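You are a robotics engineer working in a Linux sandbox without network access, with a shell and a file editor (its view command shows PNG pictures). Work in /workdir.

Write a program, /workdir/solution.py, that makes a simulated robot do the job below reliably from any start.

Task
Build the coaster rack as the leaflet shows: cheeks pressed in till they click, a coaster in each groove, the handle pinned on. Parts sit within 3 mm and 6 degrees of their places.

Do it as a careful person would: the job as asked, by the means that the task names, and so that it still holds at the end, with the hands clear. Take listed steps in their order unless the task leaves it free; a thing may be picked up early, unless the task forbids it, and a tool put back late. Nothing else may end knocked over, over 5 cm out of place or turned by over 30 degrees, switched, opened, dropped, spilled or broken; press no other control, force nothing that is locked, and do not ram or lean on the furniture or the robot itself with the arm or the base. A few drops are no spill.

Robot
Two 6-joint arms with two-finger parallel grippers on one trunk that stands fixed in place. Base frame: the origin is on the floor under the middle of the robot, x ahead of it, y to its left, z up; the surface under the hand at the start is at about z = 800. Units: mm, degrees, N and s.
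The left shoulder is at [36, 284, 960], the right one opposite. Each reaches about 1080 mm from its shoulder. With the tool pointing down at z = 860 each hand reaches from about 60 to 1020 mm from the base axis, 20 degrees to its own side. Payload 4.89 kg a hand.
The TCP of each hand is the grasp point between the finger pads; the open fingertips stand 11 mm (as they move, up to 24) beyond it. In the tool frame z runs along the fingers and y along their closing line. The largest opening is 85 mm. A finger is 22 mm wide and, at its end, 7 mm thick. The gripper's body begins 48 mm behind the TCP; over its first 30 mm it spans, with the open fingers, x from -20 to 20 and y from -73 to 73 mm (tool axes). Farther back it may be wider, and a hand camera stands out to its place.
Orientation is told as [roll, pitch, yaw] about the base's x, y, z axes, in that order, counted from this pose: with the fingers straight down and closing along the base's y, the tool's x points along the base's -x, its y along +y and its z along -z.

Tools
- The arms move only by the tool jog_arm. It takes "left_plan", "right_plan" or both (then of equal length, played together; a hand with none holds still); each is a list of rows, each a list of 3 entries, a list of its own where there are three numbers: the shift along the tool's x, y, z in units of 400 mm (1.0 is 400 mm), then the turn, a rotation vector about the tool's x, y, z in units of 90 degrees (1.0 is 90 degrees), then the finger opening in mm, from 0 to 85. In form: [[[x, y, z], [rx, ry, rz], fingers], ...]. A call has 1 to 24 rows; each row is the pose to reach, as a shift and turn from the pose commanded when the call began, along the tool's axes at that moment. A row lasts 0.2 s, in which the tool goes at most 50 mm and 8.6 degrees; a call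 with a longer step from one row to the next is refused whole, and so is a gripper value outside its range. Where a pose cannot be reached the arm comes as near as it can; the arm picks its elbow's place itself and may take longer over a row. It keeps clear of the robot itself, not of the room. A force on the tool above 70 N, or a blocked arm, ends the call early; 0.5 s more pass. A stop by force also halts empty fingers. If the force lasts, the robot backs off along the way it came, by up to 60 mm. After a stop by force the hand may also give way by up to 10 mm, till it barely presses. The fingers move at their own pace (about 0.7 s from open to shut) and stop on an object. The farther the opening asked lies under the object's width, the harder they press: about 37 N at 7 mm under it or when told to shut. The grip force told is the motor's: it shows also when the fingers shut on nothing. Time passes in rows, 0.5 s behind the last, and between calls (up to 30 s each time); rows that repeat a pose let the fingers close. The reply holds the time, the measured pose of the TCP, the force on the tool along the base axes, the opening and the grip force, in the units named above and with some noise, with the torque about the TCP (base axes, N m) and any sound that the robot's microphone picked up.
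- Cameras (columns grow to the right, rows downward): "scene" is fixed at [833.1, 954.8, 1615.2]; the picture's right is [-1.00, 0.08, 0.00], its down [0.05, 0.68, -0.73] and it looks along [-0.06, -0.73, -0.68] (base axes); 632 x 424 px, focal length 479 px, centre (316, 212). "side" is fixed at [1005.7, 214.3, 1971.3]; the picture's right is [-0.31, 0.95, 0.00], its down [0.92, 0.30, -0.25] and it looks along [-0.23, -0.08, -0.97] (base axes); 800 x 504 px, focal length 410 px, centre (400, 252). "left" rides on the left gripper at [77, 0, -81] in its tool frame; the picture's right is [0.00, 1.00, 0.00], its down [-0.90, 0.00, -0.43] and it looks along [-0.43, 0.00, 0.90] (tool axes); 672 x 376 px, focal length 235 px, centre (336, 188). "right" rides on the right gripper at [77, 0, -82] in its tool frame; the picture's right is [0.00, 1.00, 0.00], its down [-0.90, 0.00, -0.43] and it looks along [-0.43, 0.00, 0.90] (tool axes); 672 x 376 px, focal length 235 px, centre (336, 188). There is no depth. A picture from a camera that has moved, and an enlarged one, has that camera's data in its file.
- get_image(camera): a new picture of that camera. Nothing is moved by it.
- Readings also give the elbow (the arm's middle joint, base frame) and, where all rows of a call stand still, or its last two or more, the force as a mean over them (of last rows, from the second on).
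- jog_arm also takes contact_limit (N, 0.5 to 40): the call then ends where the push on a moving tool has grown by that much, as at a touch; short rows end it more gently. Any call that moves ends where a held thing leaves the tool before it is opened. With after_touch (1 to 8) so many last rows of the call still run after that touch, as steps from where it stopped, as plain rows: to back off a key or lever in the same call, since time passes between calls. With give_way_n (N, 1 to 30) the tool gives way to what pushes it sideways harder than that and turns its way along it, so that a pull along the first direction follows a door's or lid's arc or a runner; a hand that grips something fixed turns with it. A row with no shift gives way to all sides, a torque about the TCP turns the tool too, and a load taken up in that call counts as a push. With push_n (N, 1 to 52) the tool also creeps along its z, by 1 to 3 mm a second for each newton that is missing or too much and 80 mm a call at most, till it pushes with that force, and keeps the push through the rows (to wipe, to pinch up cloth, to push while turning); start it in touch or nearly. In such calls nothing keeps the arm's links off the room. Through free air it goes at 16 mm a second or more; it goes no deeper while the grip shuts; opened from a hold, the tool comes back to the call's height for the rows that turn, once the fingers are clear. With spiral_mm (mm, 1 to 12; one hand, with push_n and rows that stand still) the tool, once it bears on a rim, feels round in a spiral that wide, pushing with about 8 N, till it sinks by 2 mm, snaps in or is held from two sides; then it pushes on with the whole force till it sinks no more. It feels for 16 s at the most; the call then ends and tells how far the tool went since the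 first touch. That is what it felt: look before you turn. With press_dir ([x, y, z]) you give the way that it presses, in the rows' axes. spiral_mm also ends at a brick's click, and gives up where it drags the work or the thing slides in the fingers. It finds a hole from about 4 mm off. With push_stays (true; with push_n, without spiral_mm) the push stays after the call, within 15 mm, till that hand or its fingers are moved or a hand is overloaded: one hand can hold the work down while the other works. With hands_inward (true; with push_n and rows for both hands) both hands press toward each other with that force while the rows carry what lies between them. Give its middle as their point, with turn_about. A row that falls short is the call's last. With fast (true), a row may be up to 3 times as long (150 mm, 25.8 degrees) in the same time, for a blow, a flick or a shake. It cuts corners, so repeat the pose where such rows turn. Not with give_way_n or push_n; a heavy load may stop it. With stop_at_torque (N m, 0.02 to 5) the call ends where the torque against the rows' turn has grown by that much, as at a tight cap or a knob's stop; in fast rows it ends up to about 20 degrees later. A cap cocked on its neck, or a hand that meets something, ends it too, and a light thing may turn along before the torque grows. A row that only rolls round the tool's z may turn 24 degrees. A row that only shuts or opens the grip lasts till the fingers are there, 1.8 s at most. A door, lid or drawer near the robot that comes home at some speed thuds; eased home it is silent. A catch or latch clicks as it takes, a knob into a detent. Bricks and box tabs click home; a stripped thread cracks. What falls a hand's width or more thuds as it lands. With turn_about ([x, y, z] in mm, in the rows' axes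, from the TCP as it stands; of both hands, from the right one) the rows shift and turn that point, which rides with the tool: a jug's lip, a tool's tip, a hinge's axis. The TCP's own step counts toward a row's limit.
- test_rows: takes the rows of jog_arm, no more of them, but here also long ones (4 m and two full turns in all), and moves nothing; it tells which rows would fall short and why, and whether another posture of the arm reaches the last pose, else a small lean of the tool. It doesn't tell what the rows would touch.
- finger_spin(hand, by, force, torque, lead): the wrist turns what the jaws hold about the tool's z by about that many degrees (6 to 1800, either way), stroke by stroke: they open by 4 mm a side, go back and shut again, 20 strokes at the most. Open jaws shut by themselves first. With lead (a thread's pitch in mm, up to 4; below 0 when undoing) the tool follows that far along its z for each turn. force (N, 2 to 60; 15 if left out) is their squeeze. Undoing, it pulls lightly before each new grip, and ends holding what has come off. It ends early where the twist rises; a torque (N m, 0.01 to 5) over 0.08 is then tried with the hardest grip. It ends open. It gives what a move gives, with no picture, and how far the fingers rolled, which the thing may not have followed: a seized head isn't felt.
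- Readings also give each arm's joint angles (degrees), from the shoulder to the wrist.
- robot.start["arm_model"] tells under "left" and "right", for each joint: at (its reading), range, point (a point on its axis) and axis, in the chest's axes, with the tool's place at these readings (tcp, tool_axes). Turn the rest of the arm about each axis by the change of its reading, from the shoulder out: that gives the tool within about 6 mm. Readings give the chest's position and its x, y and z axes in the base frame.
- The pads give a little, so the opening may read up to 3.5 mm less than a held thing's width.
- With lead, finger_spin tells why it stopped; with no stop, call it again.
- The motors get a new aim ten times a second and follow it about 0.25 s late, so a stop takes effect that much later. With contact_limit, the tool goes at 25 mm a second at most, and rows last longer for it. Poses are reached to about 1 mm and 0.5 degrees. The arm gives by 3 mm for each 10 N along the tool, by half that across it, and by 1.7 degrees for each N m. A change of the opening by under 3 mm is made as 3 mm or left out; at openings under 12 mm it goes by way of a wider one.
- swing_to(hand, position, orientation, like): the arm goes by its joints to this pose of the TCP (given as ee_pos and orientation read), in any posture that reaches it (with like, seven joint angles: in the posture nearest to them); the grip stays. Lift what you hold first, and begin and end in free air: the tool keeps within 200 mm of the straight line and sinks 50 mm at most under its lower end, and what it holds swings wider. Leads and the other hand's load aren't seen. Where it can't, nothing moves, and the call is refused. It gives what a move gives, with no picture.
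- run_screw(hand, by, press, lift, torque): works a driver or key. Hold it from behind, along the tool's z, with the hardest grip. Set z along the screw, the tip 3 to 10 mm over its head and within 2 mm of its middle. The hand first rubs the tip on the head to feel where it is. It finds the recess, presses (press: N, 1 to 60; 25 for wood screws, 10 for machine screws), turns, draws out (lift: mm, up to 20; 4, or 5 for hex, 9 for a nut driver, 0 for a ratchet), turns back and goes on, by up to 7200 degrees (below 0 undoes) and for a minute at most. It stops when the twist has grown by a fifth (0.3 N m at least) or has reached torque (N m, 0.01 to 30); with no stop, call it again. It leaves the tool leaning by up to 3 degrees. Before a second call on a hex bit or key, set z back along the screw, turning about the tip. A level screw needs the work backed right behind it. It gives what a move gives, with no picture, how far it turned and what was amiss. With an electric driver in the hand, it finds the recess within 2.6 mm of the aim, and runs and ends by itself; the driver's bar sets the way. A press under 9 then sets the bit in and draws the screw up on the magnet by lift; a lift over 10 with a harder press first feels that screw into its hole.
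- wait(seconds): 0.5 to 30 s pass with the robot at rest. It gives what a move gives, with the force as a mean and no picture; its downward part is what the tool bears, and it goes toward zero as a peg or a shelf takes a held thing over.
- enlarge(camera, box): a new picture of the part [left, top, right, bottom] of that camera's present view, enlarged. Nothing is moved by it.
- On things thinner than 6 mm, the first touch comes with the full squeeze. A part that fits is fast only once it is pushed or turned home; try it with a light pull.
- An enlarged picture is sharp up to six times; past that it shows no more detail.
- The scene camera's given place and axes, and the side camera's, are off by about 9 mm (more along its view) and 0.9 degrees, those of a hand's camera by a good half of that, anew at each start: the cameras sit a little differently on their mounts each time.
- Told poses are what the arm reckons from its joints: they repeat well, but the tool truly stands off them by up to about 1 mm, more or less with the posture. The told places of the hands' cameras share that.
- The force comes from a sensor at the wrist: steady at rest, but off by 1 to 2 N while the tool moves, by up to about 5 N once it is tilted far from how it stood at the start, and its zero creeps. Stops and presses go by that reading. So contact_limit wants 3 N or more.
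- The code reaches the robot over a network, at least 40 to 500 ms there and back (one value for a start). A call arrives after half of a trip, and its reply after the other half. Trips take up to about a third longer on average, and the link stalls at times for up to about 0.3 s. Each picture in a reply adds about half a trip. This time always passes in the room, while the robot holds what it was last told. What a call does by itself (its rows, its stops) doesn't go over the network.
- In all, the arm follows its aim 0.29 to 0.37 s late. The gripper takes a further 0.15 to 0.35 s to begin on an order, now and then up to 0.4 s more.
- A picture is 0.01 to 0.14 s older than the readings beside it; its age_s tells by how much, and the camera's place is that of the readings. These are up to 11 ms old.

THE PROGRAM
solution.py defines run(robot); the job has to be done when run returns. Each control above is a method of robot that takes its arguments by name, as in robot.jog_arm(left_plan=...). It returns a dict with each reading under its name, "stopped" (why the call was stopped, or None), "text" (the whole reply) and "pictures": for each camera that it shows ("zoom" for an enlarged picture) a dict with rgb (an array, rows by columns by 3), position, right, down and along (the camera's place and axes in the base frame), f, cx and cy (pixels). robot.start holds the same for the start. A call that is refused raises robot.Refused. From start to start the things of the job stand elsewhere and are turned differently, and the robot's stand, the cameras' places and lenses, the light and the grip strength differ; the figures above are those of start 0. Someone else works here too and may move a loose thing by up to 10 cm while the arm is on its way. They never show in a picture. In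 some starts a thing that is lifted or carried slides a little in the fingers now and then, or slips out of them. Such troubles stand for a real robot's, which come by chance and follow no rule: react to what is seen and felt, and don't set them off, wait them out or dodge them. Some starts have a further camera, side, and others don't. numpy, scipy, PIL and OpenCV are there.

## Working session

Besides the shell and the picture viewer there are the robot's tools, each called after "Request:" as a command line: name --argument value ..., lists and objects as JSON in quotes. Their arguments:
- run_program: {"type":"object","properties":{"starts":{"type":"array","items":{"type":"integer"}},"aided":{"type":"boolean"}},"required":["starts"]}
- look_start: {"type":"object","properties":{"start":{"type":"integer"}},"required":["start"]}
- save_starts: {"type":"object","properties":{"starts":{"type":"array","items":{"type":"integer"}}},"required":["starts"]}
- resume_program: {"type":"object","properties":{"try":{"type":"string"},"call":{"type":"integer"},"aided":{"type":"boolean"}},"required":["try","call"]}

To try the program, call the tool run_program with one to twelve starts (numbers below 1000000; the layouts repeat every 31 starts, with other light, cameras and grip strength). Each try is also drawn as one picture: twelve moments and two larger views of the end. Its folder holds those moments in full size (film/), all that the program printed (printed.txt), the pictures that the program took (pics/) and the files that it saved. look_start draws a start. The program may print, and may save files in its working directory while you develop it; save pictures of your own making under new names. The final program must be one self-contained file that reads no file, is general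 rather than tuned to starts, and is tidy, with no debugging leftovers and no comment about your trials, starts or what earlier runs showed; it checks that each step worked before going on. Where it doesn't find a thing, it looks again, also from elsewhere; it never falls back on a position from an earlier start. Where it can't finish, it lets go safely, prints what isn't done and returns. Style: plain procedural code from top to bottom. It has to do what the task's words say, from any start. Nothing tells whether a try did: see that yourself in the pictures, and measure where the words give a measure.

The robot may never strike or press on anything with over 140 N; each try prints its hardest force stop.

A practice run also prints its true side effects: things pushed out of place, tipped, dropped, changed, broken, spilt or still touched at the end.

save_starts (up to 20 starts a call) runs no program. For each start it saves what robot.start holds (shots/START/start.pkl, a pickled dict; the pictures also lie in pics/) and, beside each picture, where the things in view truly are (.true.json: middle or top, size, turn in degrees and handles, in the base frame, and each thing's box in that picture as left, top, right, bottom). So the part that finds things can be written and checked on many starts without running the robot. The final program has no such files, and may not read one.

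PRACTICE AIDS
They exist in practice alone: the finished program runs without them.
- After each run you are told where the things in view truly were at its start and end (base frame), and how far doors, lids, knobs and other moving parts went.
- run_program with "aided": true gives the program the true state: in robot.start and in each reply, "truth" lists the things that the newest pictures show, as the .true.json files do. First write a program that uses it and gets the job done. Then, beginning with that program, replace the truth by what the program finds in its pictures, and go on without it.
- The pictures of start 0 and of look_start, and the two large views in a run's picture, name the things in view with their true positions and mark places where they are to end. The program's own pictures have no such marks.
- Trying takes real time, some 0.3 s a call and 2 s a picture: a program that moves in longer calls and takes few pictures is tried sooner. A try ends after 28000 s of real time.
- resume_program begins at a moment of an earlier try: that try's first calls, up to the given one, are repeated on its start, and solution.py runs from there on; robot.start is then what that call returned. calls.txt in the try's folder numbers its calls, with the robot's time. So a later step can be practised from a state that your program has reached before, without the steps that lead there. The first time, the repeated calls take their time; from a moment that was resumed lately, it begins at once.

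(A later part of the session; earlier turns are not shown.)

```bash
cd /workdir && cat src/a_base.py src/b_arm.py src/c_shapes.py
```

```text
"""Builds the coaster rack: cheeks, coasters, handle and pins, in the leaflet's order.

The left arm does the work while the right one keeps out of the way. Its camera
finds the kit, and models of the parts are fitted to the edges in its pictures.
Each part is measured before it is taken, in the fingers and at its place, and
is found and taken anew where it has slid, fallen or been moved.

Poses are 4 x 4 matrices in millimetres. Once the kit is found, they count from
the middle of its board.
"""
import functools
import itertools
from types import SimpleNamespace

import cv2
import numpy as np
from scipy.ndimage import maximum_filter1d
from scipy.optimize import least_squares
from scipy.sparse import coo_matrix
from scipy.sparse.csgraph import dijkstra
from scipy.spatial.transform import Rotation


class Stuck(Exception):
    """The job cannot go on."""


# ---------------------------------------------------------------- frames

def frame(x=0, y=0, z=0, yaw=0, pitch=0, roll=0):
    pose = np.eye(4)
    pose[:3, :3] = Rotation.from_euler('xyz', [roll, pitch, yaw], degrees=True).as_matrix()
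    pose[:3, 3] = x, y, z
    return pose


def twist(six):
    """The pose of a shift (mm) and a rotation vector (degrees)."""
    pose = np.eye(4)
    pose[:3, :3] = cv2.Rodrigues(np.radians(np.asarray(six[3:], float)))[0]
    pose[:3, 3] = six[:3]
    return pose


def untwist(pose):
    return np.r_[pose[:3, 3], Rotation.from_matrix(pose[:3, :3]).as_rotvec(degrees=True)]


def place(pose, points):
    return np.asarray(points, float) @ pose[:3, :3].T + pose[:3, 3]


def shifted(pose, shift):
    return frame(*shift) @ pose


def heading_of(pose):
    return np.degrees(np.arctan2(pose[1, 0], pose[0, 0]))


def gap(a, b):
    """Distance and angle between two poses."""
    six = untwist(inv(a) @ b)
    return norm(six[:3]), norm(six[3:])


inv, norm = np.linalg.inv, np.linalg.norm
DOWN = frame(pitch=180)
UP = np.array([0., 0., 1.])
NOTHING = np.zeros((0, 4, 4))


# ---------------------------------------------------------------- the arms

STRIDE = np.array([20, 12, 0, 15, 20, 20, 90])


def measured(job, side=None):
    """The tool's pose by the last reading."""
    side = side or job.side
    roll, pitch, yaw = job.reading[side + '_orientation']
    return inv(job.origin) @ frame(*job.reading[side + '_ee_pos'], yaw, pitch, roll) @ DOWN


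def arm_chain(job, joints):
    """The tool's pose and each joint's point and axis at these joint angles."""
    model, pose, points, axes = job.arm, inv(job.origin) @ job.chest, [], []
    for point, axis, turn in zip(np.array(model['point']), np.array(model['axis']), joints - model['at']):
        points.append(place(pose, point))
        axes.append(pose[:3, :3] @ axis)
        pose = pose @ twist([*point, *(axis * turn)]) @ twist([*-point, 0, 0, 0])
    tool = np.eye(4)
    tool[:3, :3], tool[:3, 3] = np.transpose(model['tool_axes']), model['tcp']
    return pose @ tool, np.array(points), np.array(axes)


def solve_joints(job, pose, leeway=0):
    """Joint angles for a tool pose in the arm's present posture, its elbow neither straight nor folded; or None."""
    joints = np.array(job.reading[job.side + '_joint angles'], float)
    for _ in range(25):
        tool, points, axes = arm_chain(job, joints)
        miss = np.r_[pose[:3, 3] - tool[:3, 3],
                     200 * Rotation.from_matrix(pose[:3, :3] @ tool[:3, :3].T).as_rotvec()]
        if norm(miss) < 1:
            joints[6] = (joints[6] + 180) % 360 - 180
            low, high = np.transpose(job.arm['range'])
            margin = np.minimum(3 - leeway, high - low)
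            within = np.all((joints >= low + margin) & (joints <= high - margin))
            return joints if within and 18 - 3.5 * leeway < joints[3] < 150 + 1.5 * leeway else None
        slopes = np.c_[np.cross(axes, tool[:3, 3] - points), 200 * axes].T
        change = np.degrees(np.linalg.solve(slopes.T @ slopes + 50 * np.eye(7), slopes.T @ miss))
        joints += np.clip(change, -STRIDE, STRIDE)
    return None


def between(start, end, step):
    """Evenly spaced poses on the straight way from start to end."""
    six = untwist(inv(start) @ end)
    count = int(max(1, np.ceil(norm(six[:3]) / step), np.ceil(norm(six[3:]) / 8)))
    return [start @ twist(six * k / count) for k in range(1, count + 1)]


def rows_to(start, poses, opening):
    sixes = [untwist(inv(start) @ pose) for pose in poses]
    return [[(six[:3] / 400).tolist(), (six[3:] / 90).tolist(), float(opening)] for six in sixes]


def listen(job, reply):
    """Keeps count of the catches that have been heard to take, less those heard to come undone."""
    heard = str(reply.get('heard') or '')
    job.catches += heard.count('snap') + heard.count('click') - heard.count('pop')
    note(job, 'HEARD', heard, job.catches) if heard else 0  #DEV


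def jog(job, way, opening=None, step=35, hold=2, free=False, side=None, **options):
    """Moves the tool through the poses of way; tells whether it got to the end.

    Rows count from the commanded pose, so that pose is kept in job.aim. With
    free, the way ends in free air and the aim is drawn toward the reading.
    """
    side = side or job.side
    if opening is not None:
        job.opening[side] = opening
    poses = [job.aim[side]]
    for pose in way:
        poses += between(poses[-1], pose, step)
    poses = poses[1:] + poses[-1:] * hold
    while poses:
        start = job.aim[side]
        count = min(len(poses), 24 if len(poses) <= 24 else 21)
        while gap(start, poses[count - 1])[1] > 150:
            count -= 1
        batch, poses = poses[:count], poses[count:]
        job.reading = job.robot.jog_arm(**{side + '_plan': rows_to(start, batch, job.opening[side])}, **options)
        listen(job, job.reading)
        now = measured(job, side)
        note(job, 'stop', str(job.reading['stopped'])[:70].replace('the force on the tool changed by as much as was asked', 'touch').replace('(left hand)', ''), job.reading[side + '_wrist_force']) if job.reading['stopped'] else 0  #DEV
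        note(job, 'short', [v for k, v in job.reading.items() if 'out of reach' in k], job.reading['left_joint angles']) if any('out of reach' in key for key in job.reading) else 0  #DEV
        if 'left the tool' in (job.reading['stopped'] or ''):
            job.aim[side] = now
            return False
        if job.reading['stopped']:
            line = [fine for a, b in zip([start] + batch, batch) for fine in [a] + between(a, b, .25)]
            job.aim[side] = min(line, key=lambda pose: norm(pose[:3, 3] - now[:3, 3]))
            return False
        if any('out of reach' in key for key in job.reading):
            job.aim[side] = now
            return False
        job.aim[side] = batch[-1]
    if free:
        error = untwist(inv(job.aim[side]) @ now)
        share = 1 if norm(error[:3]) > 1.3 or norm(error[3:]) > .7 else .4
        job.aim[side] = job.aim[side] @ twist(share * error)
    return True


def set_fingers(job, opening):
    jog(job, [job.aim[job.side]], opening, hold=1)
    return job.reading[job.side + '_gripper_width']


def swing(job, start, end):
    """The poses that the tool passes when its joints go evenly from start to end, with their angles; or None."""
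    first, last = solve_joints(job, start, 5), solve_joints(job, end, 3)
    if first is None or last is None:
        return None
    count = int(max(abs(last - first).max() / 8, gap(start, end)[0] / 30)) + 1
    angles = np.linspace(first, last, count + 1)[1:]
    return [arm_chain(job, joints)[0] for joints in angles[:-1]] + [end], angles


def lifted(pose, height):
    return shifted(pose, UP * max(0, height - pose[2, 3]))


def shoulder(job):
    return place(inv(job.origin) @ job.chest, job.arm['point'][0])


def raised(job, pose, height):
    """The pose lifted to the height, and leaning as far as the arm's reach asks."""
    high = lifted(pose, height)
    axis = np.cross(UP, shoulder(job) - pose[:3, 3])
    for lean in (0, 5, -5, 10, -10, 16, -16, 24, 32):
        leaning = high @ twist([0, 0, 0, *high[:3, :3].T @ axis * lean / norm(axis)])
        if solve_joints(job, leaning, 0 if lean else 1) is not None:
            return leaning
    return high


# ---------------------------------------------------------------- shapes

def box(x0, x1, y0, y1, z0, z1):
    """A box, as the matrix that maps the cube from -1 to 1 onto it."""
    return frame((x0 + x1) / 2, (y0 + y1) / 2, (z0 + z1) / 2) @ np.diag(
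        [abs(x1 - x0) / 2, abs(y1 - y0) / 2, abs(z1 - z0) / 2, 1])


CORNERS = np.array(list(itertools.product((-1, 1), repeat=3)))


def cloud(boxes, spacing):
    """Points all over the faces of the boxes."""
    points = []
    for cube in boxes:
        counts = np.ceil(2 * norm(cube[:3, :3], axis=0) / spacing).astype(int) + 1
        grid = np.array(list(itertools.product(*[np.linspace(-1, 1, count) for count in counts])))
        points.append(place(cube, grid[abs(grid).max(1) == 1]))
    return np.concatenate(points)


def rectangle(u, v, half_u, half_v):
    return [(u - half_u, v - half_v), (u + half_u, v - half_v), (u + half_u, v + half_v), (u - half_u, v + half_v)]


def mirrored(half):
    return half + [(-u, v) for u, v in half[::-1]]


def prism_edges(outline, axis, half):
    """Edges of an anticlockwise outline drawn out along an axis: two ends and two face normals each."""
    along, edges = np.eye(3)[axis], []
    corners = np.insert(np.array(outline, float), axis, 0, axis=1)
    sides = np.diff(outline, axis=0, append=outline[:1])
    normals = np.insert(sides[:, ::-1] * [1, -1] / norm(sides, axis=1)[:, None], axis, 0, axis=1)
    for i in range(len(outline)):
        j = (i + 1) % len(outline)
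        for out in (along, -along):
            edges.append([corners[i] + half * out, corners[j] + half * out, normals[i], out])
        if sides[i, 0] * sides[j, 1] > sides[i, 1] * sides[j, 0]:
            edges.append([corners[j] - half * along, corners[j] + half * along, normals[i], normals[j]])
    return edges


def hole_edges(outline, axis, level):
    corners = np.insert(np.array(outline, float), axis, level, axis=1)
    out = np.eye(3)[axis] * np.sign(level)
    return [[a, b, out, out] for a, b in zip(corners, np.roll(corners, 1, axis=0))]


def bar_edges(profile, axis):
    """Edges of a bar along an axis whose oblong section follows a profile of (place, half width, half depth)."""
    profile = np.array([(profile[0][0], 0, 0), *profile, (profile[-1][0], 0, 0)], float)
    steps, edges = np.diff(profile, axis=0), []
    faces = []
    for side in (1, 2):
        normals = np.zeros_like(steps)
        normals[:, 0], normals[:, side] = -steps[:, side], steps[:, 0] + 1e-9
        faces.append(normals / norm(normals, axis=1)[:, None])
        for i in range(1, len(steps)):
            before, after = faces[-1][i - 1:i + 1]
            if before @ after < .99:
                flip = [1, 1, -1] if side == 1 else [1, -1, 1]
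                edges += [np.array([profile[i], profile[i] * flip, before, after]) * [1, s, s] for s in (1, -1)]
    for i, signs in itertools.product(range(len(steps)), itertools.product((1, -1), repeat=2)):
        if faces[0][i] @ faces[1][i] < .9:
            edges.append(np.array([profile[i], profile[i + 1], faces[0][i], faces[1][i]]) * [1, *signs])
    return list(np.roll(edges, axis, axis=2))


def shape(edges, boxes):
    return SimpleNamespace(edges=np.array(edges, float), boxes=np.array(boxes))


def combined(members):
    """One shape out of several (shape, pose)."""
    edges = [np.concatenate([place(pose, one.edges[:, :2]), one.edges[:, 2:] @ pose[:3, :3].T], axis=1)
             for one, pose in members]
    return shape(np.concatenate(edges), np.concatenate([pose @ one.boxes for one, pose in members]))


# The parts, each about its middle; the pin about the middle of its head, with its tip toward +x.
FOOT = shape(
    prism_edges(mirrored([(95, -10), (95, 10), (51.5, 10), (51.5, -2), (38.5, -2), (38.5, 10),
                          (21.5, 10), (21.5, -2), (8.5, -2), (8.5, 10)]), 1, 28)
    + hole_edges(rectangle(79, 0, 6.3, 16.3), 2, 10) + hole_edges(rectangle(-79, 0, 6.3, 16.3), 2, 10),
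    [box(-95, 95, -28, 28, -10, -2)] + [box(a, b, -28, 28, -3, 10) for a, b in
                                        ((-95, -51.5), (-38.5, -21.5), (-8.5, 8.5), (21.5, 38.5), (51.5, 95))])
CHEEK = shape(
    bar_edges([(-72, 6, 16), (-61, 6, 16), (-61, 6, 28), (39, 6, 28), (39, 6, 12), (70, 6, 12), (72, 4, 10)], 2)
    + hole_edges(rectangle(0, 55.6, 4.5, 4.5), 0, 6) + hole_edges(rectangle(0, 55.6, 4.5, 4.5), 0, -6),
    [box(-6, 6, -28, 28, -61, 39), box(-6, 6, -12, 12, 38, 70), box(-4, 4, -10, 10, 69, 72),
     box(-6, 6, -16, 16, -72, -60)])
COASTER = shape(prism_edges(rectangle(0, 0, 47.5, 47.5), 0, 6), [box(-6, 6, -47.5, 47.5, -47.5, 47.5)])
HANDLE = shape(
    prism_edges(rectangle(0, 0, 95, 22), 2, 6)
    + [edge for x in (-79, 79) for z in (-6, 6) for edge in hole_edges(rectangle(x, 0, 6.5, 12.5), 2, z)],
    [box(-72.5, 72.5, -22, 22, -6, 6)] + [cube for side in (-1, 1) for cube in (
        box(side * 85.5, side * 95, -22, 22, -6, 6), box(-95, 95, side * 12.5, side * 22, -6, 6))])
PIN = shape(
    bar_edges([(-7.5, 7, 7), (-6.5, 8, 8), (6.5, 8, 8), (7.5, 7, 7), (7.5, 4, 4), (41.5, 4, 4), (43.5, 2.3, 2.3)], 0),
    [box(-6.5, 6.5, -8, 8, -8, 8), box(-7.5, 7.5, -7, 7, -7, 7), box(7, 41.5, -4, 4, -4, 4)])

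# The kit as it is delivered, in the frame of its board: x toward the cheeks, y toward the back, z from the bench.
FOOT_HOME = frame(0, -28, 19)
CHEEK_HOMES = [frame(x, 0, 84) for x in (156, 204)]
COASTER_HOMES = [frame(x, 0, 59.5) for x in (-161, -197, -233, -269)]
KIT = combined([(FOOT, FOOT_HOME)] + [(CHEEK, home) for home in CHEEK_HOMES]
               + [(COASTER, home) for home in COASTER_HOMES])
FIXTURES = np.array(
    [box(-300, 300, -92, 92, 0, 9), box(138, 222, -27, 27, 9, 23), box(-286, -143, -30, 30, 9, 23)]
    + [box(side * 62, side * 104, -65, 9, 9, 17) for side in (-1, 1)]
    + [box(x - 4, x + 4, 40, 87, 9, 16) for x in (-50, 50)]
    + [box(x - 5, x + 5, y - 11, y + 11, 9, 13) for x, y in ((254, 40), (278, -40))])


def finger_reach(opening):
    """How far the fingertips stand beyond the TCP."""
    return np.interp(opening, [24, 44, 55, 70, 85], [24, 22.5, 20, 16.5, 11])


def hand_boxes(opening):
    """The gripper's body, links and fingers in the tool's frame."""
    half, tip = opening / 2, finger_reach(opening)
    links = np.interp(opening, [0, 85], [58, 73])
    boxes = [box(-20, 20, -38, 38, -80, -48)]
    for side in (-1, 1):
        boxes += [box(-11, 11, side * half, side * (half + 7), tip - 38, tip),
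                  box(-9, 9, side * (half + 6), side * (half + 13), tip - 40, tip - 6),
                  box(-17, 17, side * (half + 3), side * (half + 13.5), tip - 60, tip - 38),
                  box(-14, 14, side * (half + 13), side * (half + 31), tip - 60, tip - 45),
                  box(-20, 20, side * 12, side * max(half + 31, (half + 31 + links) / 2), -62, tip - 60),
                  box(-20, 20, side * 12, side * links, -88, -62)]
    return np.array(boxes)


WRIST = np.array([box(-42, 42, -42, 42, -190, -78), box(40, 100, -18, 18, -120, -76),
                  box(-60, -36, -15, 15, -125, -80)])
```

```bash
cd /workdir && cat src/f_kinds.py src/g_room.py src/z_dev.py
```

```text
# ---------------------------------------------------------------- the kinds of parts

@functools.cache
def hand_cloud(*openings):
    """Points all over the wrist and over the gripper at these openings."""
    return np.concatenate([cloud(hand_boxes(opening), 7) for opening in openings] + [cloud(WRIST, 11)])


def make_kind(holds, **facts):
    """holds are rows of the fingertips' place in the part, the hand's heading and tilt, its opening and a cost."""
    floor = cloud(facts['shape'].boxes, 99)[:, 2].min()
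    holds = [SimpleNamespace(pose=frame(*tips, heading, tilt) @ frame(z=finger_reach(facts['width'])) @ DOWN,
                             opening=opening, cost=cost, jut=max(0, floor - tips[2]))
             for tips, heading, tilt, opening, cost in holds]
    return SimpleNamespace(holds=holds, cloud=cloud(facts['shape'].boxes, 4), **facts)


def plate_marks(tint, half, heights):
    return np.concatenate([marks_at(tint, .7, (-3, 3), np.linspace(-half, half, 7), heights),
                           marks_at(tint, -.3, (0,), (-half - 16, half + 16), heights)])


# width: between the faces that the fingers take.   twins: turns that leave the part the same.
# bite: the least overlap of the pads.              askew: rolls and yaws by which the fingers may sit off square.
# stands: whether it stands on edge.                leans: pitches and rolls that it may come to rest at.
# footprint: half sizes of its underside.           base: how far out it has to be borne at each corner.
# perch: the highest top that it may be set on.     fall: from how far above a spot it may be let go.
# plain: the cost up to which a hold is easy.       stretch: rows between two checks while it is carried low.
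# way, lead: direction and length of its way home.  sideways: the axes across that way, as far as it has play.
CHEEK_KIND = make_kind(
    name='cheek', shape=CHEEK, width=12, twins=[frame(), frame(yaw=180)], bite=14, askew=([0], [0]),
    stands=True, leans=([0], [0]), footprint=(10, 20), base=(10, 20), perch=9, fall=0, plain=99, stretch=3,
    way=-UP, lead=21, sideways=np.array([[1, 0, 0], [0, 1, 0]]),
    holds=[((0, 0, 36), 90, tilt, 26, -tilt / 4) for tilt in (0, -8, -16)],
    marks=plate_marks(PINE, 20, (40, 75, 110)))
COASTER_KIND = make_kind(
    name='coaster', shape=COASTER, width=12, bite=12, askew=([0], [0]),
    twins=[frame(yaw=yaw, roll=roll) for yaw in (0, 180) for roll in (0, 90, 180, 270)],
    stands=True, leans=([0], [0]), footprint=(9, 48), base=(9, 24), perch=9, fall=0, plain=99, stretch=4,
    way=-UP, lead=22, sideways=np.array([[1, 0, 0], [0, .3, 0]]),
    holds=[((0, y, 47.5 - depth), 90, tilt, opening,
            (33 - depth) / 3 + abs(y) / 20 + abs(tilt) / 12 + 2 * (20 - opening))
           for y in (0, 16, -16, -30, -37) for depth in (33, 28, 23, 18) for tilt in (0, 8, -8, -14, -20, -27)
           for opening in (20, 16.5)],
    marks=plate_marks(OILED, 40, (30, 60, 90)))
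HANDLE_KIND = make_kind(
    name='handle', shape=HANDLE, width=44, bite=3.5, askew=([3, 9, 15, 21, 27], [0]),
    twins=[frame(yaw=yaw, roll=roll) for yaw in (0, 180) for roll in (0, 180)],
    stands=False, leans=(range(-12, 13, 2), range(-36, 37, 3)), footprint=(95, 22), base=(7, 12), perch=23, fall=16,
    plain=3.5, stretch=20, way=-UP, lead=42, sideways=np.array([[1, 0, 0], [0, 1, 0]]),
    holds=[((x, 0, z), heading, tilt, opening, abs(x) / (20 if (x > 0) == (heading > 0) else 10)
            + .7 * max(0, z + 3) + (z + 11) / 6 + abs(tilt) / 10 + (55 - opening) / 3)
           for x in (0, -20, 20, -38, 38, -55, 55, -72, 72) for z in (-3, -1, 1, -5.5, -8, -11) for heading in (0, 180)
           for tilt in (0, -14, 14) for opening in (55, 50)],
    marks=np.concatenate([marks_at(PINE, .7, range(-90, 91, 10), (-15, -5, 5, 15), (20,)),
                          marks_at(PINE, -.15, range(-90, 91, 10), (-32, 32), (20,)),
                          marks_at(PINE, -.15, (-104, 104), (-15, -5, 5, 15), (20,))]))
PIN_KIND = make_kind(
    name='pin', shape=PIN, width=16, bite=3.5, askew=([10, 25, 45], [0, -18, 18, -36, 36]),
    twins=[frame(roll=roll) for roll in (0, 90, 180, 270)],
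    stands=False, leans=(range(-11, 28, 2), range(-45, 45, 9)), footprint=(50, 16), base=(50, 16), perch=9, fall=5,
    plain=1.6, stretch=20, way=np.array([1., 0, 0]), lead=43, sideways=np.array([[0, 0, 1.3], [0, 1.3, 0]]),
    holds=[((-5, 0, z), heading, tilt, opening,
            (z + 4) / 2 + (180 - heading) / 120 + abs(tilt) / 12 + (30 - opening) / 5)
           for z in (-4, -2, 0, 2, 3.5) for heading in (180, 0) for tilt in range(-50, 51, 10) for opening in (30, 23)],
    marks=np.concatenate([marks_at(WALNUT, .35, (-5, 0, 5), (-6, -2, 2, 6), (13,)),
                          marks_at(WALNUT, .35, range(10, 39, 3), (-1.5, 1.5), (13,)),
                          marks_at(WALNUT, -.15, range(15, 44, 4), (-9, 9), (13,)),
                          marks_at(WALNUT, -.075, (-6, 0, 6), (-15, 15), (13,)),
                          marks_at(WALNUT, -.075, (-15, 52), (-5, 0, 5), (13,))]))


def make_parts():
    """The parts in the leaflet's order, each with where it is delivered and where it may go."""
    holes = [frame(102.5, -28, 145.4, 180), frame(-102.5, -28, 145.4)]
    rows = ([(CHEEK_KIND, home, [frame(x, -28, 90)]) for home, x in zip(CHEEK_HOMES, (-79, 79))]
            + [(COASTER_KIND, home, [frame(x, -28, 64.5)]) for home, x in zip(COASTER_HOMES, (45, -45, 15, -15))]
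            + [(HANDLE_KIND, None, [frame(0, -28, 135)]), (PIN_KIND, None, holes), (PIN_KIND, None, holes)])
    return [SimpleNamespace(kind=kind, pose=pose, goals=goals, goal=None, step=step, sure=pose is not None, done=False)
            for step, (kind, pose, goals) in enumerate(rows)]


# ---------------------------------------------------------------- room to move

# To be kept clear of: the leaflet's stand at one end of the board, and the tray, press and post behind it.
SURROUNDINGS = np.array(
    [box(-620, -319, y, 440, 0, 1.73 * (y + 125)) for y in range(-123, 30, 3)]
    + [box(-319, -53, 159, 440, 0, 46), box(-620, 700, 295, 440, 0, 220), box(135, 200, 146, 440, 0, 9),
       box(168, 199, 149, 440, 0, 40), box(260, 360, 156, 440, 0, 8), box(238, 376, 166, 440, 0, 48),
       box(140, 250, 186, 440, 0, 215), box(135, 700, 200, 440, 0, 220), box(374, 700, 165, 440, 0, 250),
       box(422, 700, 115, 440, 0, 700), box(438, 700, 78, 440, 0, 700)])
MAP_CORNER, MAP_SIZE = np.array([-620, -440]), np.array([1320, 880])
BALL = 52 * np.array([place(frame(yaw=yaw, pitch=pitch), -UP) for yaw in range(0, 360, 45) for pitch in (15, 50, 90)])


def other_boxes(job, part=None, step=0):
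    """The boxes of the foot and of all parts but this one, as they stand now or will stand at a later step."""
    boxes = [FOOT_HOME @ FOOT.boxes]
    for other in job.parts:
        pose = other.pose
        if other.step < step and not other.done and other.kind is not PIN_KIND:
            pose = other.goals[0]
        if other is not part and pose is not None:
            boxes.append(pose @ other.kind.shape.boxes)
    return np.concatenate(boxes)


def make_room(*boxes):
    """Height maps of the workplace with these boxes, in millimetre cells, widened by several margins."""
    heights = np.zeros(MAP_SIZE[::-1], np.float32)
    for corners in sorted((place(cube, CORNERS) for cube in np.concatenate([SURROUNDINGS, FIXTURES, *boxes])),
                          key=lambda corners: corners[:, 2].max()):
        outline = cv2.convexHull(np.round(corners[:, :2] - MAP_CORNER).astype(np.int32))
        cv2.fillConvexPoly(heights, outline, corners[:, 2].max())
    room = {}
    for margin in (-2, 0, 1, 3, 6, 12):
        disc = cv2.getStructuringElement(cv2.MORPH_ELLIPSE, (2 * abs(margin) + 1,) * 2)
        room[margin] = cv2.erode(heights, disc) if margin < 0 else cv2.dilate(heights, disc)
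    return room


def heights_at(heights, points):
    cells = np.clip(np.round(points[..., :2] - MAP_CORNER).astype(int), 0, MAP_SIZE - 1)
    return heights[cells[..., 1], cells[..., 0]]


def sunk(heights, points):
    """By how much the points would have to rise to be above the heights."""
    return (heights_at(heights, points) - points[..., 2]).max(-1)


def crowding(room, points):
    """What it costs to have the points there: nothing in the open, without limit where they touch."""
    cost = 0
    for margin, tighter in ((12, .7), (6, 2), (3, 5), (1, np.inf)):
        if sunk(room[margin], points) < -1.5:
            break
        cost = tighter
    return cost


def arm_cloud(job, joints):
    """Points under the forearm and the wrist."""
    tool, points, _ = arm_chain(job, joints)
    spine = [*points[3:6], place(tool, [0, 0, -242]), place(tool, [0, 0, -190])]
    centres = np.concatenate([np.linspace(a, b, int(norm(b - a) / 30) + 2) for a, b in zip(spine, spine[1:])])
    return (centres[:, None] + BALL).reshape(-1, 3)


def reachable(job, room, tool, rise=50, leeway=0):
    """Whether the arm has room and reach for this pose and for one above it."""
    for pose in (tool, shifted(tool, UP * rise)):
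        joints = solve_joints(job, pose, leeway)
        if joints is None or sunk(room[6], arm_cloud(job, joints)) > leeway:
            return False
    return True


def travel(job, pose, opening=None):
    """Takes the empty hand up, over whatever is in its way and down to the pose."""
    room, start = make_room(other_boxes(job)), job.aim[job.side]
    hand = hand_cloud(job.opening[job.side], opening or job.opening[job.side])
    for margin in (12, 3):
        height = 200 if gap(start, pose)[0] > 40 else 0
        while height < 450:
            first, last = (raised(job, end, height) if end[2, 3] < height else end for end in (start, pose))
            way = swing(job, first, last)
            if way is None:
                break
            lack = max(sunk(room[margin], np.concatenate([place(tool, hand), arm_cloud(job, joints)]))
                       for tool, joints in zip(*way))
            if lack < -12:
                if start[2, 3] < height and not jog(job, [first], hold=0):
                    return False
                return jog(job, way[0] + [pose], opening, free=True)
            height = max(height, min(start[2, 3], pose[2, 3])) + lack + 18
    return False


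def seats(kind, pose, loosely):
    """The poses that count as this one with the part's top up; loosely, also those askew to it.

    Each comes with how the part would still be turned against it in the shut fingers, and with a cost.
    """
    free = kind.askew[0][0]
    for twin in (pose @ turn for turn in kind.twins):
        roll = np.degrees(np.arcsin(np.clip(twin[2, 1], -1, 1)))
        if twin[2, 2] > .6:
            for give, yaw in itertools.product(*kind.askew) if loosely else [(free, 0)]:
                ease = np.clip(roll, -give, give)
                if give == free or abs(roll) > give - 4:
                    askew = inv(frame(roll=np.clip(ease, -free, free) - ease, yaw=yaw))
                    yield twin @ frame(roll=-ease, yaw=yaw), askew, (abs(ease) + abs(yaw)) / 8 + abs(roll - ease) / 20


def bite(kind, grip):
    """How far the pads reach down the part's two sides, at the least."""
    points = place(grip, kind.cloud)
    points = points[abs(points[:, 0]) < 11]
    points = points[points[:, 2] < finger_reach(kind.width) + 4]
    if not len(points):
        return 0
    sides = [points[side * points[:, 1] > (side * points[:, 1]).max() - .7, 2].min() for side in (-1, 1)]
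    return finger_reach(kind.width) - max(sides)


def plan_hold(job, kind, pose, room, goals=(), dearest=np.inf, like=None):
    """The best way to take a part that lies at the pose, such that it can be let go at one of the goals; or None.

    Without goals the part is only to be moved aside, and the fingers may sit askew on it.
    With like, they are to close the same way as those of that pose.
    """
    options, ends, holds = [], {}, [hold for hold in kind.holds if hold.cost < dearest]
    for (seat, askew, seat_cost), (number, hold) in itertools.product(seats(kind, pose, not goals), enumerate(holds)):
        tool = seat @ hold.pose
        if like is not None and tool[:3, 1] @ like[:3, 1] < .9:
            continue
        cost = hold.cost + seat_cost + crowding(room, place(tool, hand_cloud(hold.opening, kind.width)))
        if cost == np.inf:
            continue
        if not goals:
            options.append((cost + hold.jut / 2, tool, hold, askew, None))
        for which, goal in enumerate(goals):
            if (number, which) not in ends:
                ends[number, which] = crowding(room, place(goal @ hold.pose, hand_cloud(kind.width + 4)))
            distance, angle = gap(seat, goal)
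            options.append((cost + ends[number, which] + distance / 600 + angle / 150, tool, hold, askew, goal))
    for cost, tool, hold, askew, goal in sorted(options, key=lambda option: option[0]):
        grip = inv(hold.pose) if goals else inv(tool) @ pose
        if (cost < np.inf and bite(kind, inv(hold.pose) @ askew) >= kind.bite
                and reachable(job, room, tool, 50 if goals else 22)
                and (not goals or suits(job, kind, room, goal, grip))):
            return SimpleNamespace(cost=cost, tool=tool, opening=hold.opening, grip=grip, goal=goal)
    return None


def led_up(kind, goal):
    """Where a part waits before it goes home."""
    return goal @ frame(*-kind.way * kind.lead)


def suits(job, kind, room, goal, grip, leeway=0):
    """Whether a part that is held so can be brought to the goal and let go there."""
    tool = goal @ inv(grip)
    return (sunk(room[0], place(tool, hand_cloud(kind.width + 4))) < 0 and reachable(job, room, tool, 50, leeway)
            and reachable(job, room, led_up(kind, goal) @ inv(grip), 15, leeway))


def resting(kind, ground, pose, leans=None):
    """The pose that a part at this place and heading comes to rest in."""
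    poses = [frame(*pose[:2, 3], 0, heading_of(pose), *lean) for lean in itertools.product(*leans or kind.leans)]
    poses = [shifted(pose, UP * sunk(ground, place(pose, kind.cloud))) for pose in poses]
    return min(poses, key=lambda pose: place(pose, kind.cloud.mean(0))[2])
import pickle  #DEV
np.set_printoptions(suppress=True, linewidth=250, precision=1)  #DEV
np.set_printoptions(legacy='1.25')  #DEV
LOG = open('log.txt', 'w'); KEPT = []  #DEV
def note(job, *a): print('%6.1f' % job.reading['t'], *[round(float(x), 2) if isinstance(x, (float, np.floating)) else x for x in a], file=LOG, flush=True)  #DEV
def keep(job, view): KEPT.append(dict(view=dict(vars(view), rgb=view.rgb.astype(np.uint8)), t=job.reading['t'], origin=job.origin, lens=job.lens, tool=measured(job), grip=getattr(job, 'grip', None), held=job.held and job.held.step, truth=job.reading.get('truth'), poses=[p.pose for p in job.parts], done=[p.done for p in job.parts], joints=job.reading['left_joint angles']))  #DEV
def dump(job): pickle.dump(KEPT, open('views.pkl', 'wb')); pickle.dump(dict(job.robot.start), open('start.pkl', 'wb'))  #DEV
def told(job, part, pose):  #DEV
    c = place(pose, [18 if part.kind is PIN_KIND else 0, 0, 0]); yaw = np.degrees(np.arctan2(pose[1, 0], pose[0, 0])); tilt = np.degrees(np.arccos(min(1, abs(pose[2, :3]).max())))  #DEV
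    s = '@%s y%.0f t%.0f' % (c.round(1), yaw, tilt); th = [t for t in job.reading.get('truth') or [] if t['name'].endswith(part.kind.name) and t['name'].startswith(('rack', 'oiled', 'tusk'))]  #DEV
    if not th: return s  #DEV
    t = min(th, key=lambda t: norm(place(inv(job.origin), t['centre']) - c)); ky = np.degrees(np.arctan2(job.origin[1, 0], job.origin[0, 0]))  #DEV
    return s + ' TRUE d%s y%.0f t%d' % (place(inv(job.origin), t['centre']) - c, (t['yaw'] - ky + 180) % 360 - 180, t['tilt'])  #DEV
def verdict(job):  #DEV
    if not job.robot.start.get('truth') or job.held or not go_over(job, (0, -28, 100), 260): return  #DEV
    th = job.robot.get_image(camera='left')['truth']; foot = [t for t in th if t['name'] == 'rack foot']  #DEV
    if not foot: return  #DEV
    F = inv(frame(*foot[0]['centre'], foot[0]['yaw'])); out = []  #DEV
    for name, goals in (('rack cheek', [(x, 0, 71) for x in (-79, 79)]), ('oiled coaster', [(x, 0, 45.5) for x in (-45, -15, 15, 45)]), ('rack handle', [(0, 0, 116)]), ('tusk pin', [(x, 0, 126.4) for x in (-84.5, 84.5)])):  #DEV
        out += [round(float(min([norm(place(F, t['centre']) - g) for t in th if t['name'] == name], default=99)), 1) for g in goals]  #DEV
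    note(job, 'VERDICT', 'ok' if max(out) < 3 and job.catches == 2 else 'BAD', out)  #DEV
```

```bash
cd /workdir && cat src/h_look.py; cat t28.py; cat tools/resume.py; cat B L S build.sh; cat tools/cy.py
```

```text
# ---------------------------------------------------------------- looking for things

# Two sets of places to look at, each of which covers the free stretch of the bench.
ROUNDS = (((-170, -10), (40, -10), (180, -10), (320, -10)),
          ((300, 70), (110, 80), (-120, 70), (-60, -90), (240, -90)))


def corners_of(kind, pose):
    return np.concatenate([place(pose @ cube, CORNERS) for cube in kind.shape.boxes])


def snap(job, points=None, margin=0):
    """A picture from the working hand; with points, enlarged on them and a margin (mm) round them."""
    if points is None:
        reply = job.robot.get_image(camera=job.side)
    else:
        seen = place(inv(measured(job) @ job.mount @ job.lens), (points[:, None] + margin * CORNERS).reshape(-1, 3))
        spots, size = pixels(job.wide, seen), np.array(job.wide.rgb.shape[1::-1])
        low, high = np.clip(spots.min(0), 0, size), np.clip(spots.max(0), 0, size)
        half = size / 2 * np.clip(((high - low) / size).max(), 1 / 5, 1)
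        middle = np.clip((low + high) / 2, half, size - half)
        reply = job.robot.enlarge(camera=job.side, box=[int(edge) for edge in (*middle - half, *middle + half)])
    listen(job, reply)
    view = make_view(reply['pictures'][job.side if points is None else 'zoom'])
    view.hand = view.camera @ inv(job.mount) @ hand_boxes(job.reading[job.side + '_gripper_width'])
    job.reading = dict(job.reading, truth=reply.get('truth'), t=reply.get('t', job.reading['t']))  #DEV
    keep(job, view)  #DEV
    return view


def go_over(job, target, distance, heading=90, leans=(0, -10, -20, -30, 12)):
    """Takes the hand's camera to where it sees the target from about this far, clear of the fingers."""
    room = make_room(other_boxes(job))
    for lean in leans:
        pose = frame(*target, heading, lean) @ DOWN @ frame(.122 * distance - 77, 0, 81 - .993 * distance)
        if not crowding(room, place(pose, hand_cloud(85))) and reachable(job, room, pose, 0) and travel(job, pose):
            return True
    return False


def move_origin(job, pose):
    """From now on, poses count from this place and heading."""
    pose = frame(*pose[:3, 3], heading_of(pose))
    job.origin = job.origin @ pose
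    job.aim = {side: inv(pose) @ aim for side, aim in job.aim.items()}


def kit_guesses(job, cameras):
    """Where the kit may be, in the base frame, by new pictures of these cameras; the likeliest first."""
    guesses = []
    for camera in cameras:
        view = make_view(job.robot.get_image(camera=camera)['pictures'][camera])
        guesses += sweep(job, [view], KIT_MARKS, inv(job.origin) @ frame(550, 100, BENCH_HEIGHT), (550, 800), 8,
                         range(-180, 180, 5), count=2, apart=120)
    note(job, 'guesses', [(untwist(job.origin @ pose)[[0, 1, 5]].round(), round(score, 2)) for pose, score in guesses])  #DEV
    return [job.origin @ pose for pose, score in sorted(guesses, key=lambda guess: -guess[1]) if score > .15]


def find_kit(job):
    """Puts the origin on the kit's board, as a look from above it shows it."""
    fixed = [camera for camera in ('scene', 'side') if camera in job.robot.start['pictures']]
    for cameras in (fixed, [job.side] + fixed):
        for guess in kit_guesses(job, cameras):
            move_origin(job, inv(job.origin) @ guess)
            if go_over(job, (20, -30, 10), 420):
                (pose, score), = sweep(job, [snap(job)], KIT_MARKS, np.eye(4), (180, 180), 3, range(-18, 19, 2))
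                note(job, 'kit', untwist(pose), score)  #DEV
                if score > .5:
                    return move_origin(job, pose)
    raise Stuck('the kit was not found')


def survey(job, places):
    return [snap(job) for x, y in places if go_over(job, (x, y, 10), 350)]


def calibrate(job):
    """Fixes the board's place and the camera's seat on the hand from views all round the kit; returns those views."""
    views = survey(job, ROUNDS[0])
    for heading, leans, distance in ((180, (-25, -12), 300), (90, (0, -10, 10), 290), (0, (-25, -12), 300)):
        if go_over(job, (0, -28, 29), distance, heading, leans):
            views += [snap(job), snap(job, place(FOOT_HOME @ FOOT.boxes[0], CORNERS), 30)]
    shifts = (0, 0), (5, 0), (-5, 0), (10, 6), (-10, -6), (-10, 6), (10, -6), (18, 0), (-18, 0)
    starts, sightings = [frame(*shift) for shift in shifts], []
    for view in views:
        pose, support = best_fit(job, [view], KIT, starts, [12, 12, 12, .7, .7, 2], (14, 8, 6, 4, 3, 2, 1.5, 1),
                                 FIXTURES, FOOT_HOME, enough=.8)
        note(job, 'sighting', untwist(pose), support)  #DEV
        if support > .6:
            points = edge_points(job, view, KIT, pose, FIXTURES)[0]
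            points = points[::len(points) // 40 + 1]
            sightings.append((view, points, pixels(view, place(inv(eye(job, view)) @ pose, points))))
    play, lens_play = np.array([12, 12, 8, .03, .03, 2]), np.array([5, 5, 5, .7, .7, .7])

    def misses(change):
        board, lens = twist(change[:6] * play), twist(change[6:] * lens_play)
        return np.concatenate([(pixels(view, place(inv(eye(job, view) @ lens) @ board, points)) - spots).ravel()
                               * 250 / view.f for view, points, spots in sightings] + [change])

    change = least_squares(misses, np.zeros(12), loss='soft_l1').x
    job.lens = job.lens @ twist(change[6:] * lens_play)
    pose, support = fit(job, views, KIT, twist(change[:6] * play), play, (2, 1.5, 1, 1), FIXTURES, lens_play=lens_play)
    move_origin(job, pose)
    note(job, 'calibrated', untwist(pose), support, untwist(job.lens), len(views))  #DEV
    if support < .5:
        raise Stuck('the kit does not look as the leaflet shows it')
    return views


def colour_places(job, part, views, centre, half):
    """Places round centre where the views show something of the part's colour and outline."""
    if not views:
        return []
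    found = sweep(job, views, part.kind.marks, centre, half, 2, range(0, 360, 6), other_boxes(job, part), count=2)
    note(job, 'colours', part.kind.name, [(untwist(pose)[[0, 1, 5]].round(), round(score, 2)) for pose, score in found])  #DEV
    return [pose for pose, score in found if score > .25]


def spot(job, part, views):
    """Rough poses of the part anywhere on the free stretch of the bench."""
    ground = make_room(other_boxes(job, part))[0]
    return [resting(part.kind, ground, pose) for pose in colour_places(job, part, views, frame(40, 5), (356, 146))]


def look_closely(job, part):
    """Measures the part's pose from two sides, if it is at or near where it is thought to be."""
    kind, views, blockers = part.kind, [], np.concatenate([FIXTURES, other_boxes(job, part)])
    top = place(part.pose, kind.cloud[::7]) + UP * 2
    middle = top.mean(0) * [1, 1, 0] + UP * max(10, top[:, 2].mean() - 30)
    shifts = [np.array([x, y, 0]) for y in (-20, -70, 30) for x in (50, -50, 0, 100, -100)]
    shifts.sort(key=lambda shift: round(5 * hidden(top, middle + shift + UP * 290, blockers[len(FIXTURES):]).mean()))
    taken = []
    for shift in shifts:
        if len(views) < 2 and all(norm(shift - other) > 85 for other in taken) and go_over(job, middle + shift, 290):
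            taken.append(shift)
            views.append(snap(job, corners_of(kind, part.pose), 28))
    if len(views) < 2:
        return False
    room, starts = make_room(other_boxes(job, part)), [part.pose]
    for near in colour_places(job, part, views, frame(*part.pose[:2, 3]), (40, 40))[:1]:
        for x, y in ((0, 0), (0, 3), (0, -3), (4, 0), (-4, 0)):
            starts += [resting(kind, room[0], near @ frame(x, y))]
        for pitch, roll in itertools.product(kind.leans[0][::3], kind.leans[1][::2]):
            starts += [resting(kind, room[0], near, ([pitch], [roll]))]
    pose, support = best_fit(job, views, kind.shape, starts, [6, 6, 6, 12, 8, 8], (4, 3, 2, 1.5, 1, .7), blockers,
                             enough=.85)
    note(job, 'closely', kind.name, told(job, part, pose), round(support, 2))  #DEV
    if support > .5:
        under = sunk(room[-2], place(pose, kind.cloud))
        part.pose, part.sure = shifted(pose, UP * under) if 1 < under < 6 and not kind.stands else pose, True
    return part.sure


def locate(job, part):
    """Finds a part whose pose is in doubt: where it was, else anywhere on the bench, from two sets of viewpoints."""
    if part.pose is not None and look_closely(job, part):
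        return
    for places in ROUNDS:
        part.pose = None
        for part.pose in spot(job, part, survey(job, places)):
            if look_closely(job, part):
                return
    part.pose = None
    raise Stuck(f'a {part.kind.name} was not found')
exec(open('tools/rj.py').read())
def note(*a): pass
K=views('039',84)
for k in K:
    if 590<k['t']<660: print(round(k['t'],1),k['tool'][:3,3].round(),[ (place(inv(k['origin']),t['centre'])+[0,28,0]).round(1)[:2].tolist() for t in k['truth'] if t['name']=='oiled coaster'])
job=job_at('039',84,657.4,K); part=job.held; k0=at(K,621.2)
pose=k0['poses'][part.step]; job.aim['left']=pose@inv(job.grip); job.reading['left_joint angles']=k0['joints']
part.goal=part.goals[1]
way=low_way(job,part,led_up(part.kind,part.goal))
def dist(pts,B):
    q=abs(place(inv(B),pts))*norm(B[:3,:3],axis=0)-norm(B[:3,:3],axis=0); return norm(np.maximum(q,0),axis=1)+np.minimum(q.max(1),0)
hand=np.concatenate([cloud(hand_boxes(16),2),cloud(WRIST,4)])
for p in way[::4]:
    T=p@inv(job.grip); pts=place(T,hand); r=[]
    for c in job.parts[2:7]:
        d=np.min([dist(pts,c.pose@b) for b in c.kind.shape.boxes],axis=0); r.append((d.min(),hand[d.argmin()]))
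    i=np.argmin([x[0] for x in r[:4]])
    print(p[:3,3].round(),round(heading_of(p)),'coaster',round(r[i][0],1),r[i][1].round(),'handle',round(r[4][0],1))
# usage: python3 tools/resume.py run start t  -> solution.py that restores the job's state at that moment
import sys,pickle,numpy as np,subprocess
sys.path.insert(0,'/workdir/tools')
from kv import views,at
run,st,t=sys.argv[1],int(sys.argv[2]),float(sys.argv[3])
k=at(views(run,st),t); start=pickle.load(open(f'/workdir/runs/{run}_start{st}/start.pkl','rb'))
start['pictures']={'left':dict(start['pictures']['left'],rgb=np.zeros((376,672,3),np.uint8))}
import zlib,base64
blob=base64.b64encode(zlib.compress(pickle.dumps((dict(k,view=None,truth=None),start)))).decode()
subprocess.run('./build.sh',cwd='/workdir')
open('/workdir/solution.py','a').write(f'''
def run(robot):
    import zlib,base64
    k,start=pickle.loads(zlib.decompress(base64.b64decode({blob!r})))
    job=begin(SimpleNamespace(start=start)); job.robot=robot; job.origin,job.lens=k['origin'],k['lens']
    job.reading=robot.wait(seconds=.5); job.aim={{side: measured(job, side) for side in job.opening}}; job.grip=k['grip']
    job.opening['left']=round(job.reading['left_gripper_width']) if k['held'] is None else 0
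    for p,pose,done in zip(job.parts,k['poses'],k['done']):
        p.pose,p.done,p.sure=pose,done,done or p.kind.stands
        if done: p.goal=min(p.goals,key=lambda g:gap(g,pose)[0])
    job.held=None if k['held'] is None else job.parts[k['held']]; job.catches=sum(k['done'][:2])
    try:
        for part in job.parts:
            if not part.done: fit_part(job,part); secure_cheeks(job)
    except Stuck as e: print(e)
    finally: dump(job)
    jog(job, [lifted(job.aim['left'], 230)])
''')
#!/bin/bash
for d in runs/$1_*; do l=$d/log.txt; echo "${d#*start}: $(grep -h VERDICT $l | cut -c15-) | heard $(grep HEARD $l | awk '{printf "%s ",$3}')| press $(grep -c ' pressed ' $l) lost $(grep -c LOST $l) snag $(grep -c SNAG $l) missed $(grep -c MISSED $l) fed $(grep -c ' fed ' $l) took $(grep ' took ' $l | awk '{printf "%s ", substr($3,1,2)}') $(cat $d/printed.txt)"; done
#!/bin/sh
# L run start [from-line-count]
grep -v ' stop stopped in row [0-9]* : touch\| lined \| rack \[' runs/$1_start$2/log.txt | tail -n ${3:-1000} | sed 's/array//g; s/  */ /g; s/\[ /[/g; s/\. / /g; s/\.\]/]/g; s/\.,/,/g; s/-0 /0 /g' | cut -c1-${4:-170}
#!/bin/sh
# S run start: only the unusual lines
./L $1 $2 | grep -a 'VERDICT\|nudge\|grip\|slid\|LOST\|MISSED\|SNAG\|spot\|fed\|took\|short \[\|NO TRAV\|hover\|closely\|placed\|pressed' | awk '/ grip /{ if ($0 ~ /\] 0\.[0-6]/) print; next} /hover/{ if ($0 ~ /\] 0\.[0-6]/) print; next} /placed/{ if ($0 ~ /\] 0\.[0-5]/) print; next} /pressed/{ if ($0 !~ /snap/) print; next} /closely/{ if ($NF<0.75) print; next} /fed/{ if ($0 !~ /\(0, 0\) short -?[012]\./) print; next} /took/{f=$5; next} {print} END{print "force",f}' | cut -c1-${W:-125} | head -${N:-14}
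#!/bin/sh
cd /workdir
if [ "$1" = final ]; then cat src/[a-y]_*.py | grep -v '#DEV' > solution.py; else cat src/[a-z]_*.py > solution.py; fi
python3 -m py_compile solution.py && wc -l solution.py
exec(open('/workdir/tools/rj.py').read())
run=sys.argv[1]
for st in map(int,sys.argv[2:]):
    last=None; print('==',st)
    for k in views(run,st):
        th=k['truth'] or []; O=inv(k['origin'])
        cs=[place(O,t['centre']) for t in th if t['name']=='oiled coaster']; f=[place(O,t['centre']) for t in th if t['name']=='rack foot']
        row=[next((round(c[1]+28,1) for c in cs if abs(c[0]-x)<4 and abs(c[2]-64.5)<3),None) for x in (45,15,-15,-45)]
        if row!=last and any(r is not None for r in row): print(round(k['t']),'held',k['held'],row,'foot',f and (f[0][:2]+[0,28]).round(1),'tool',k['tool'][:3,3].round()); last=row
```

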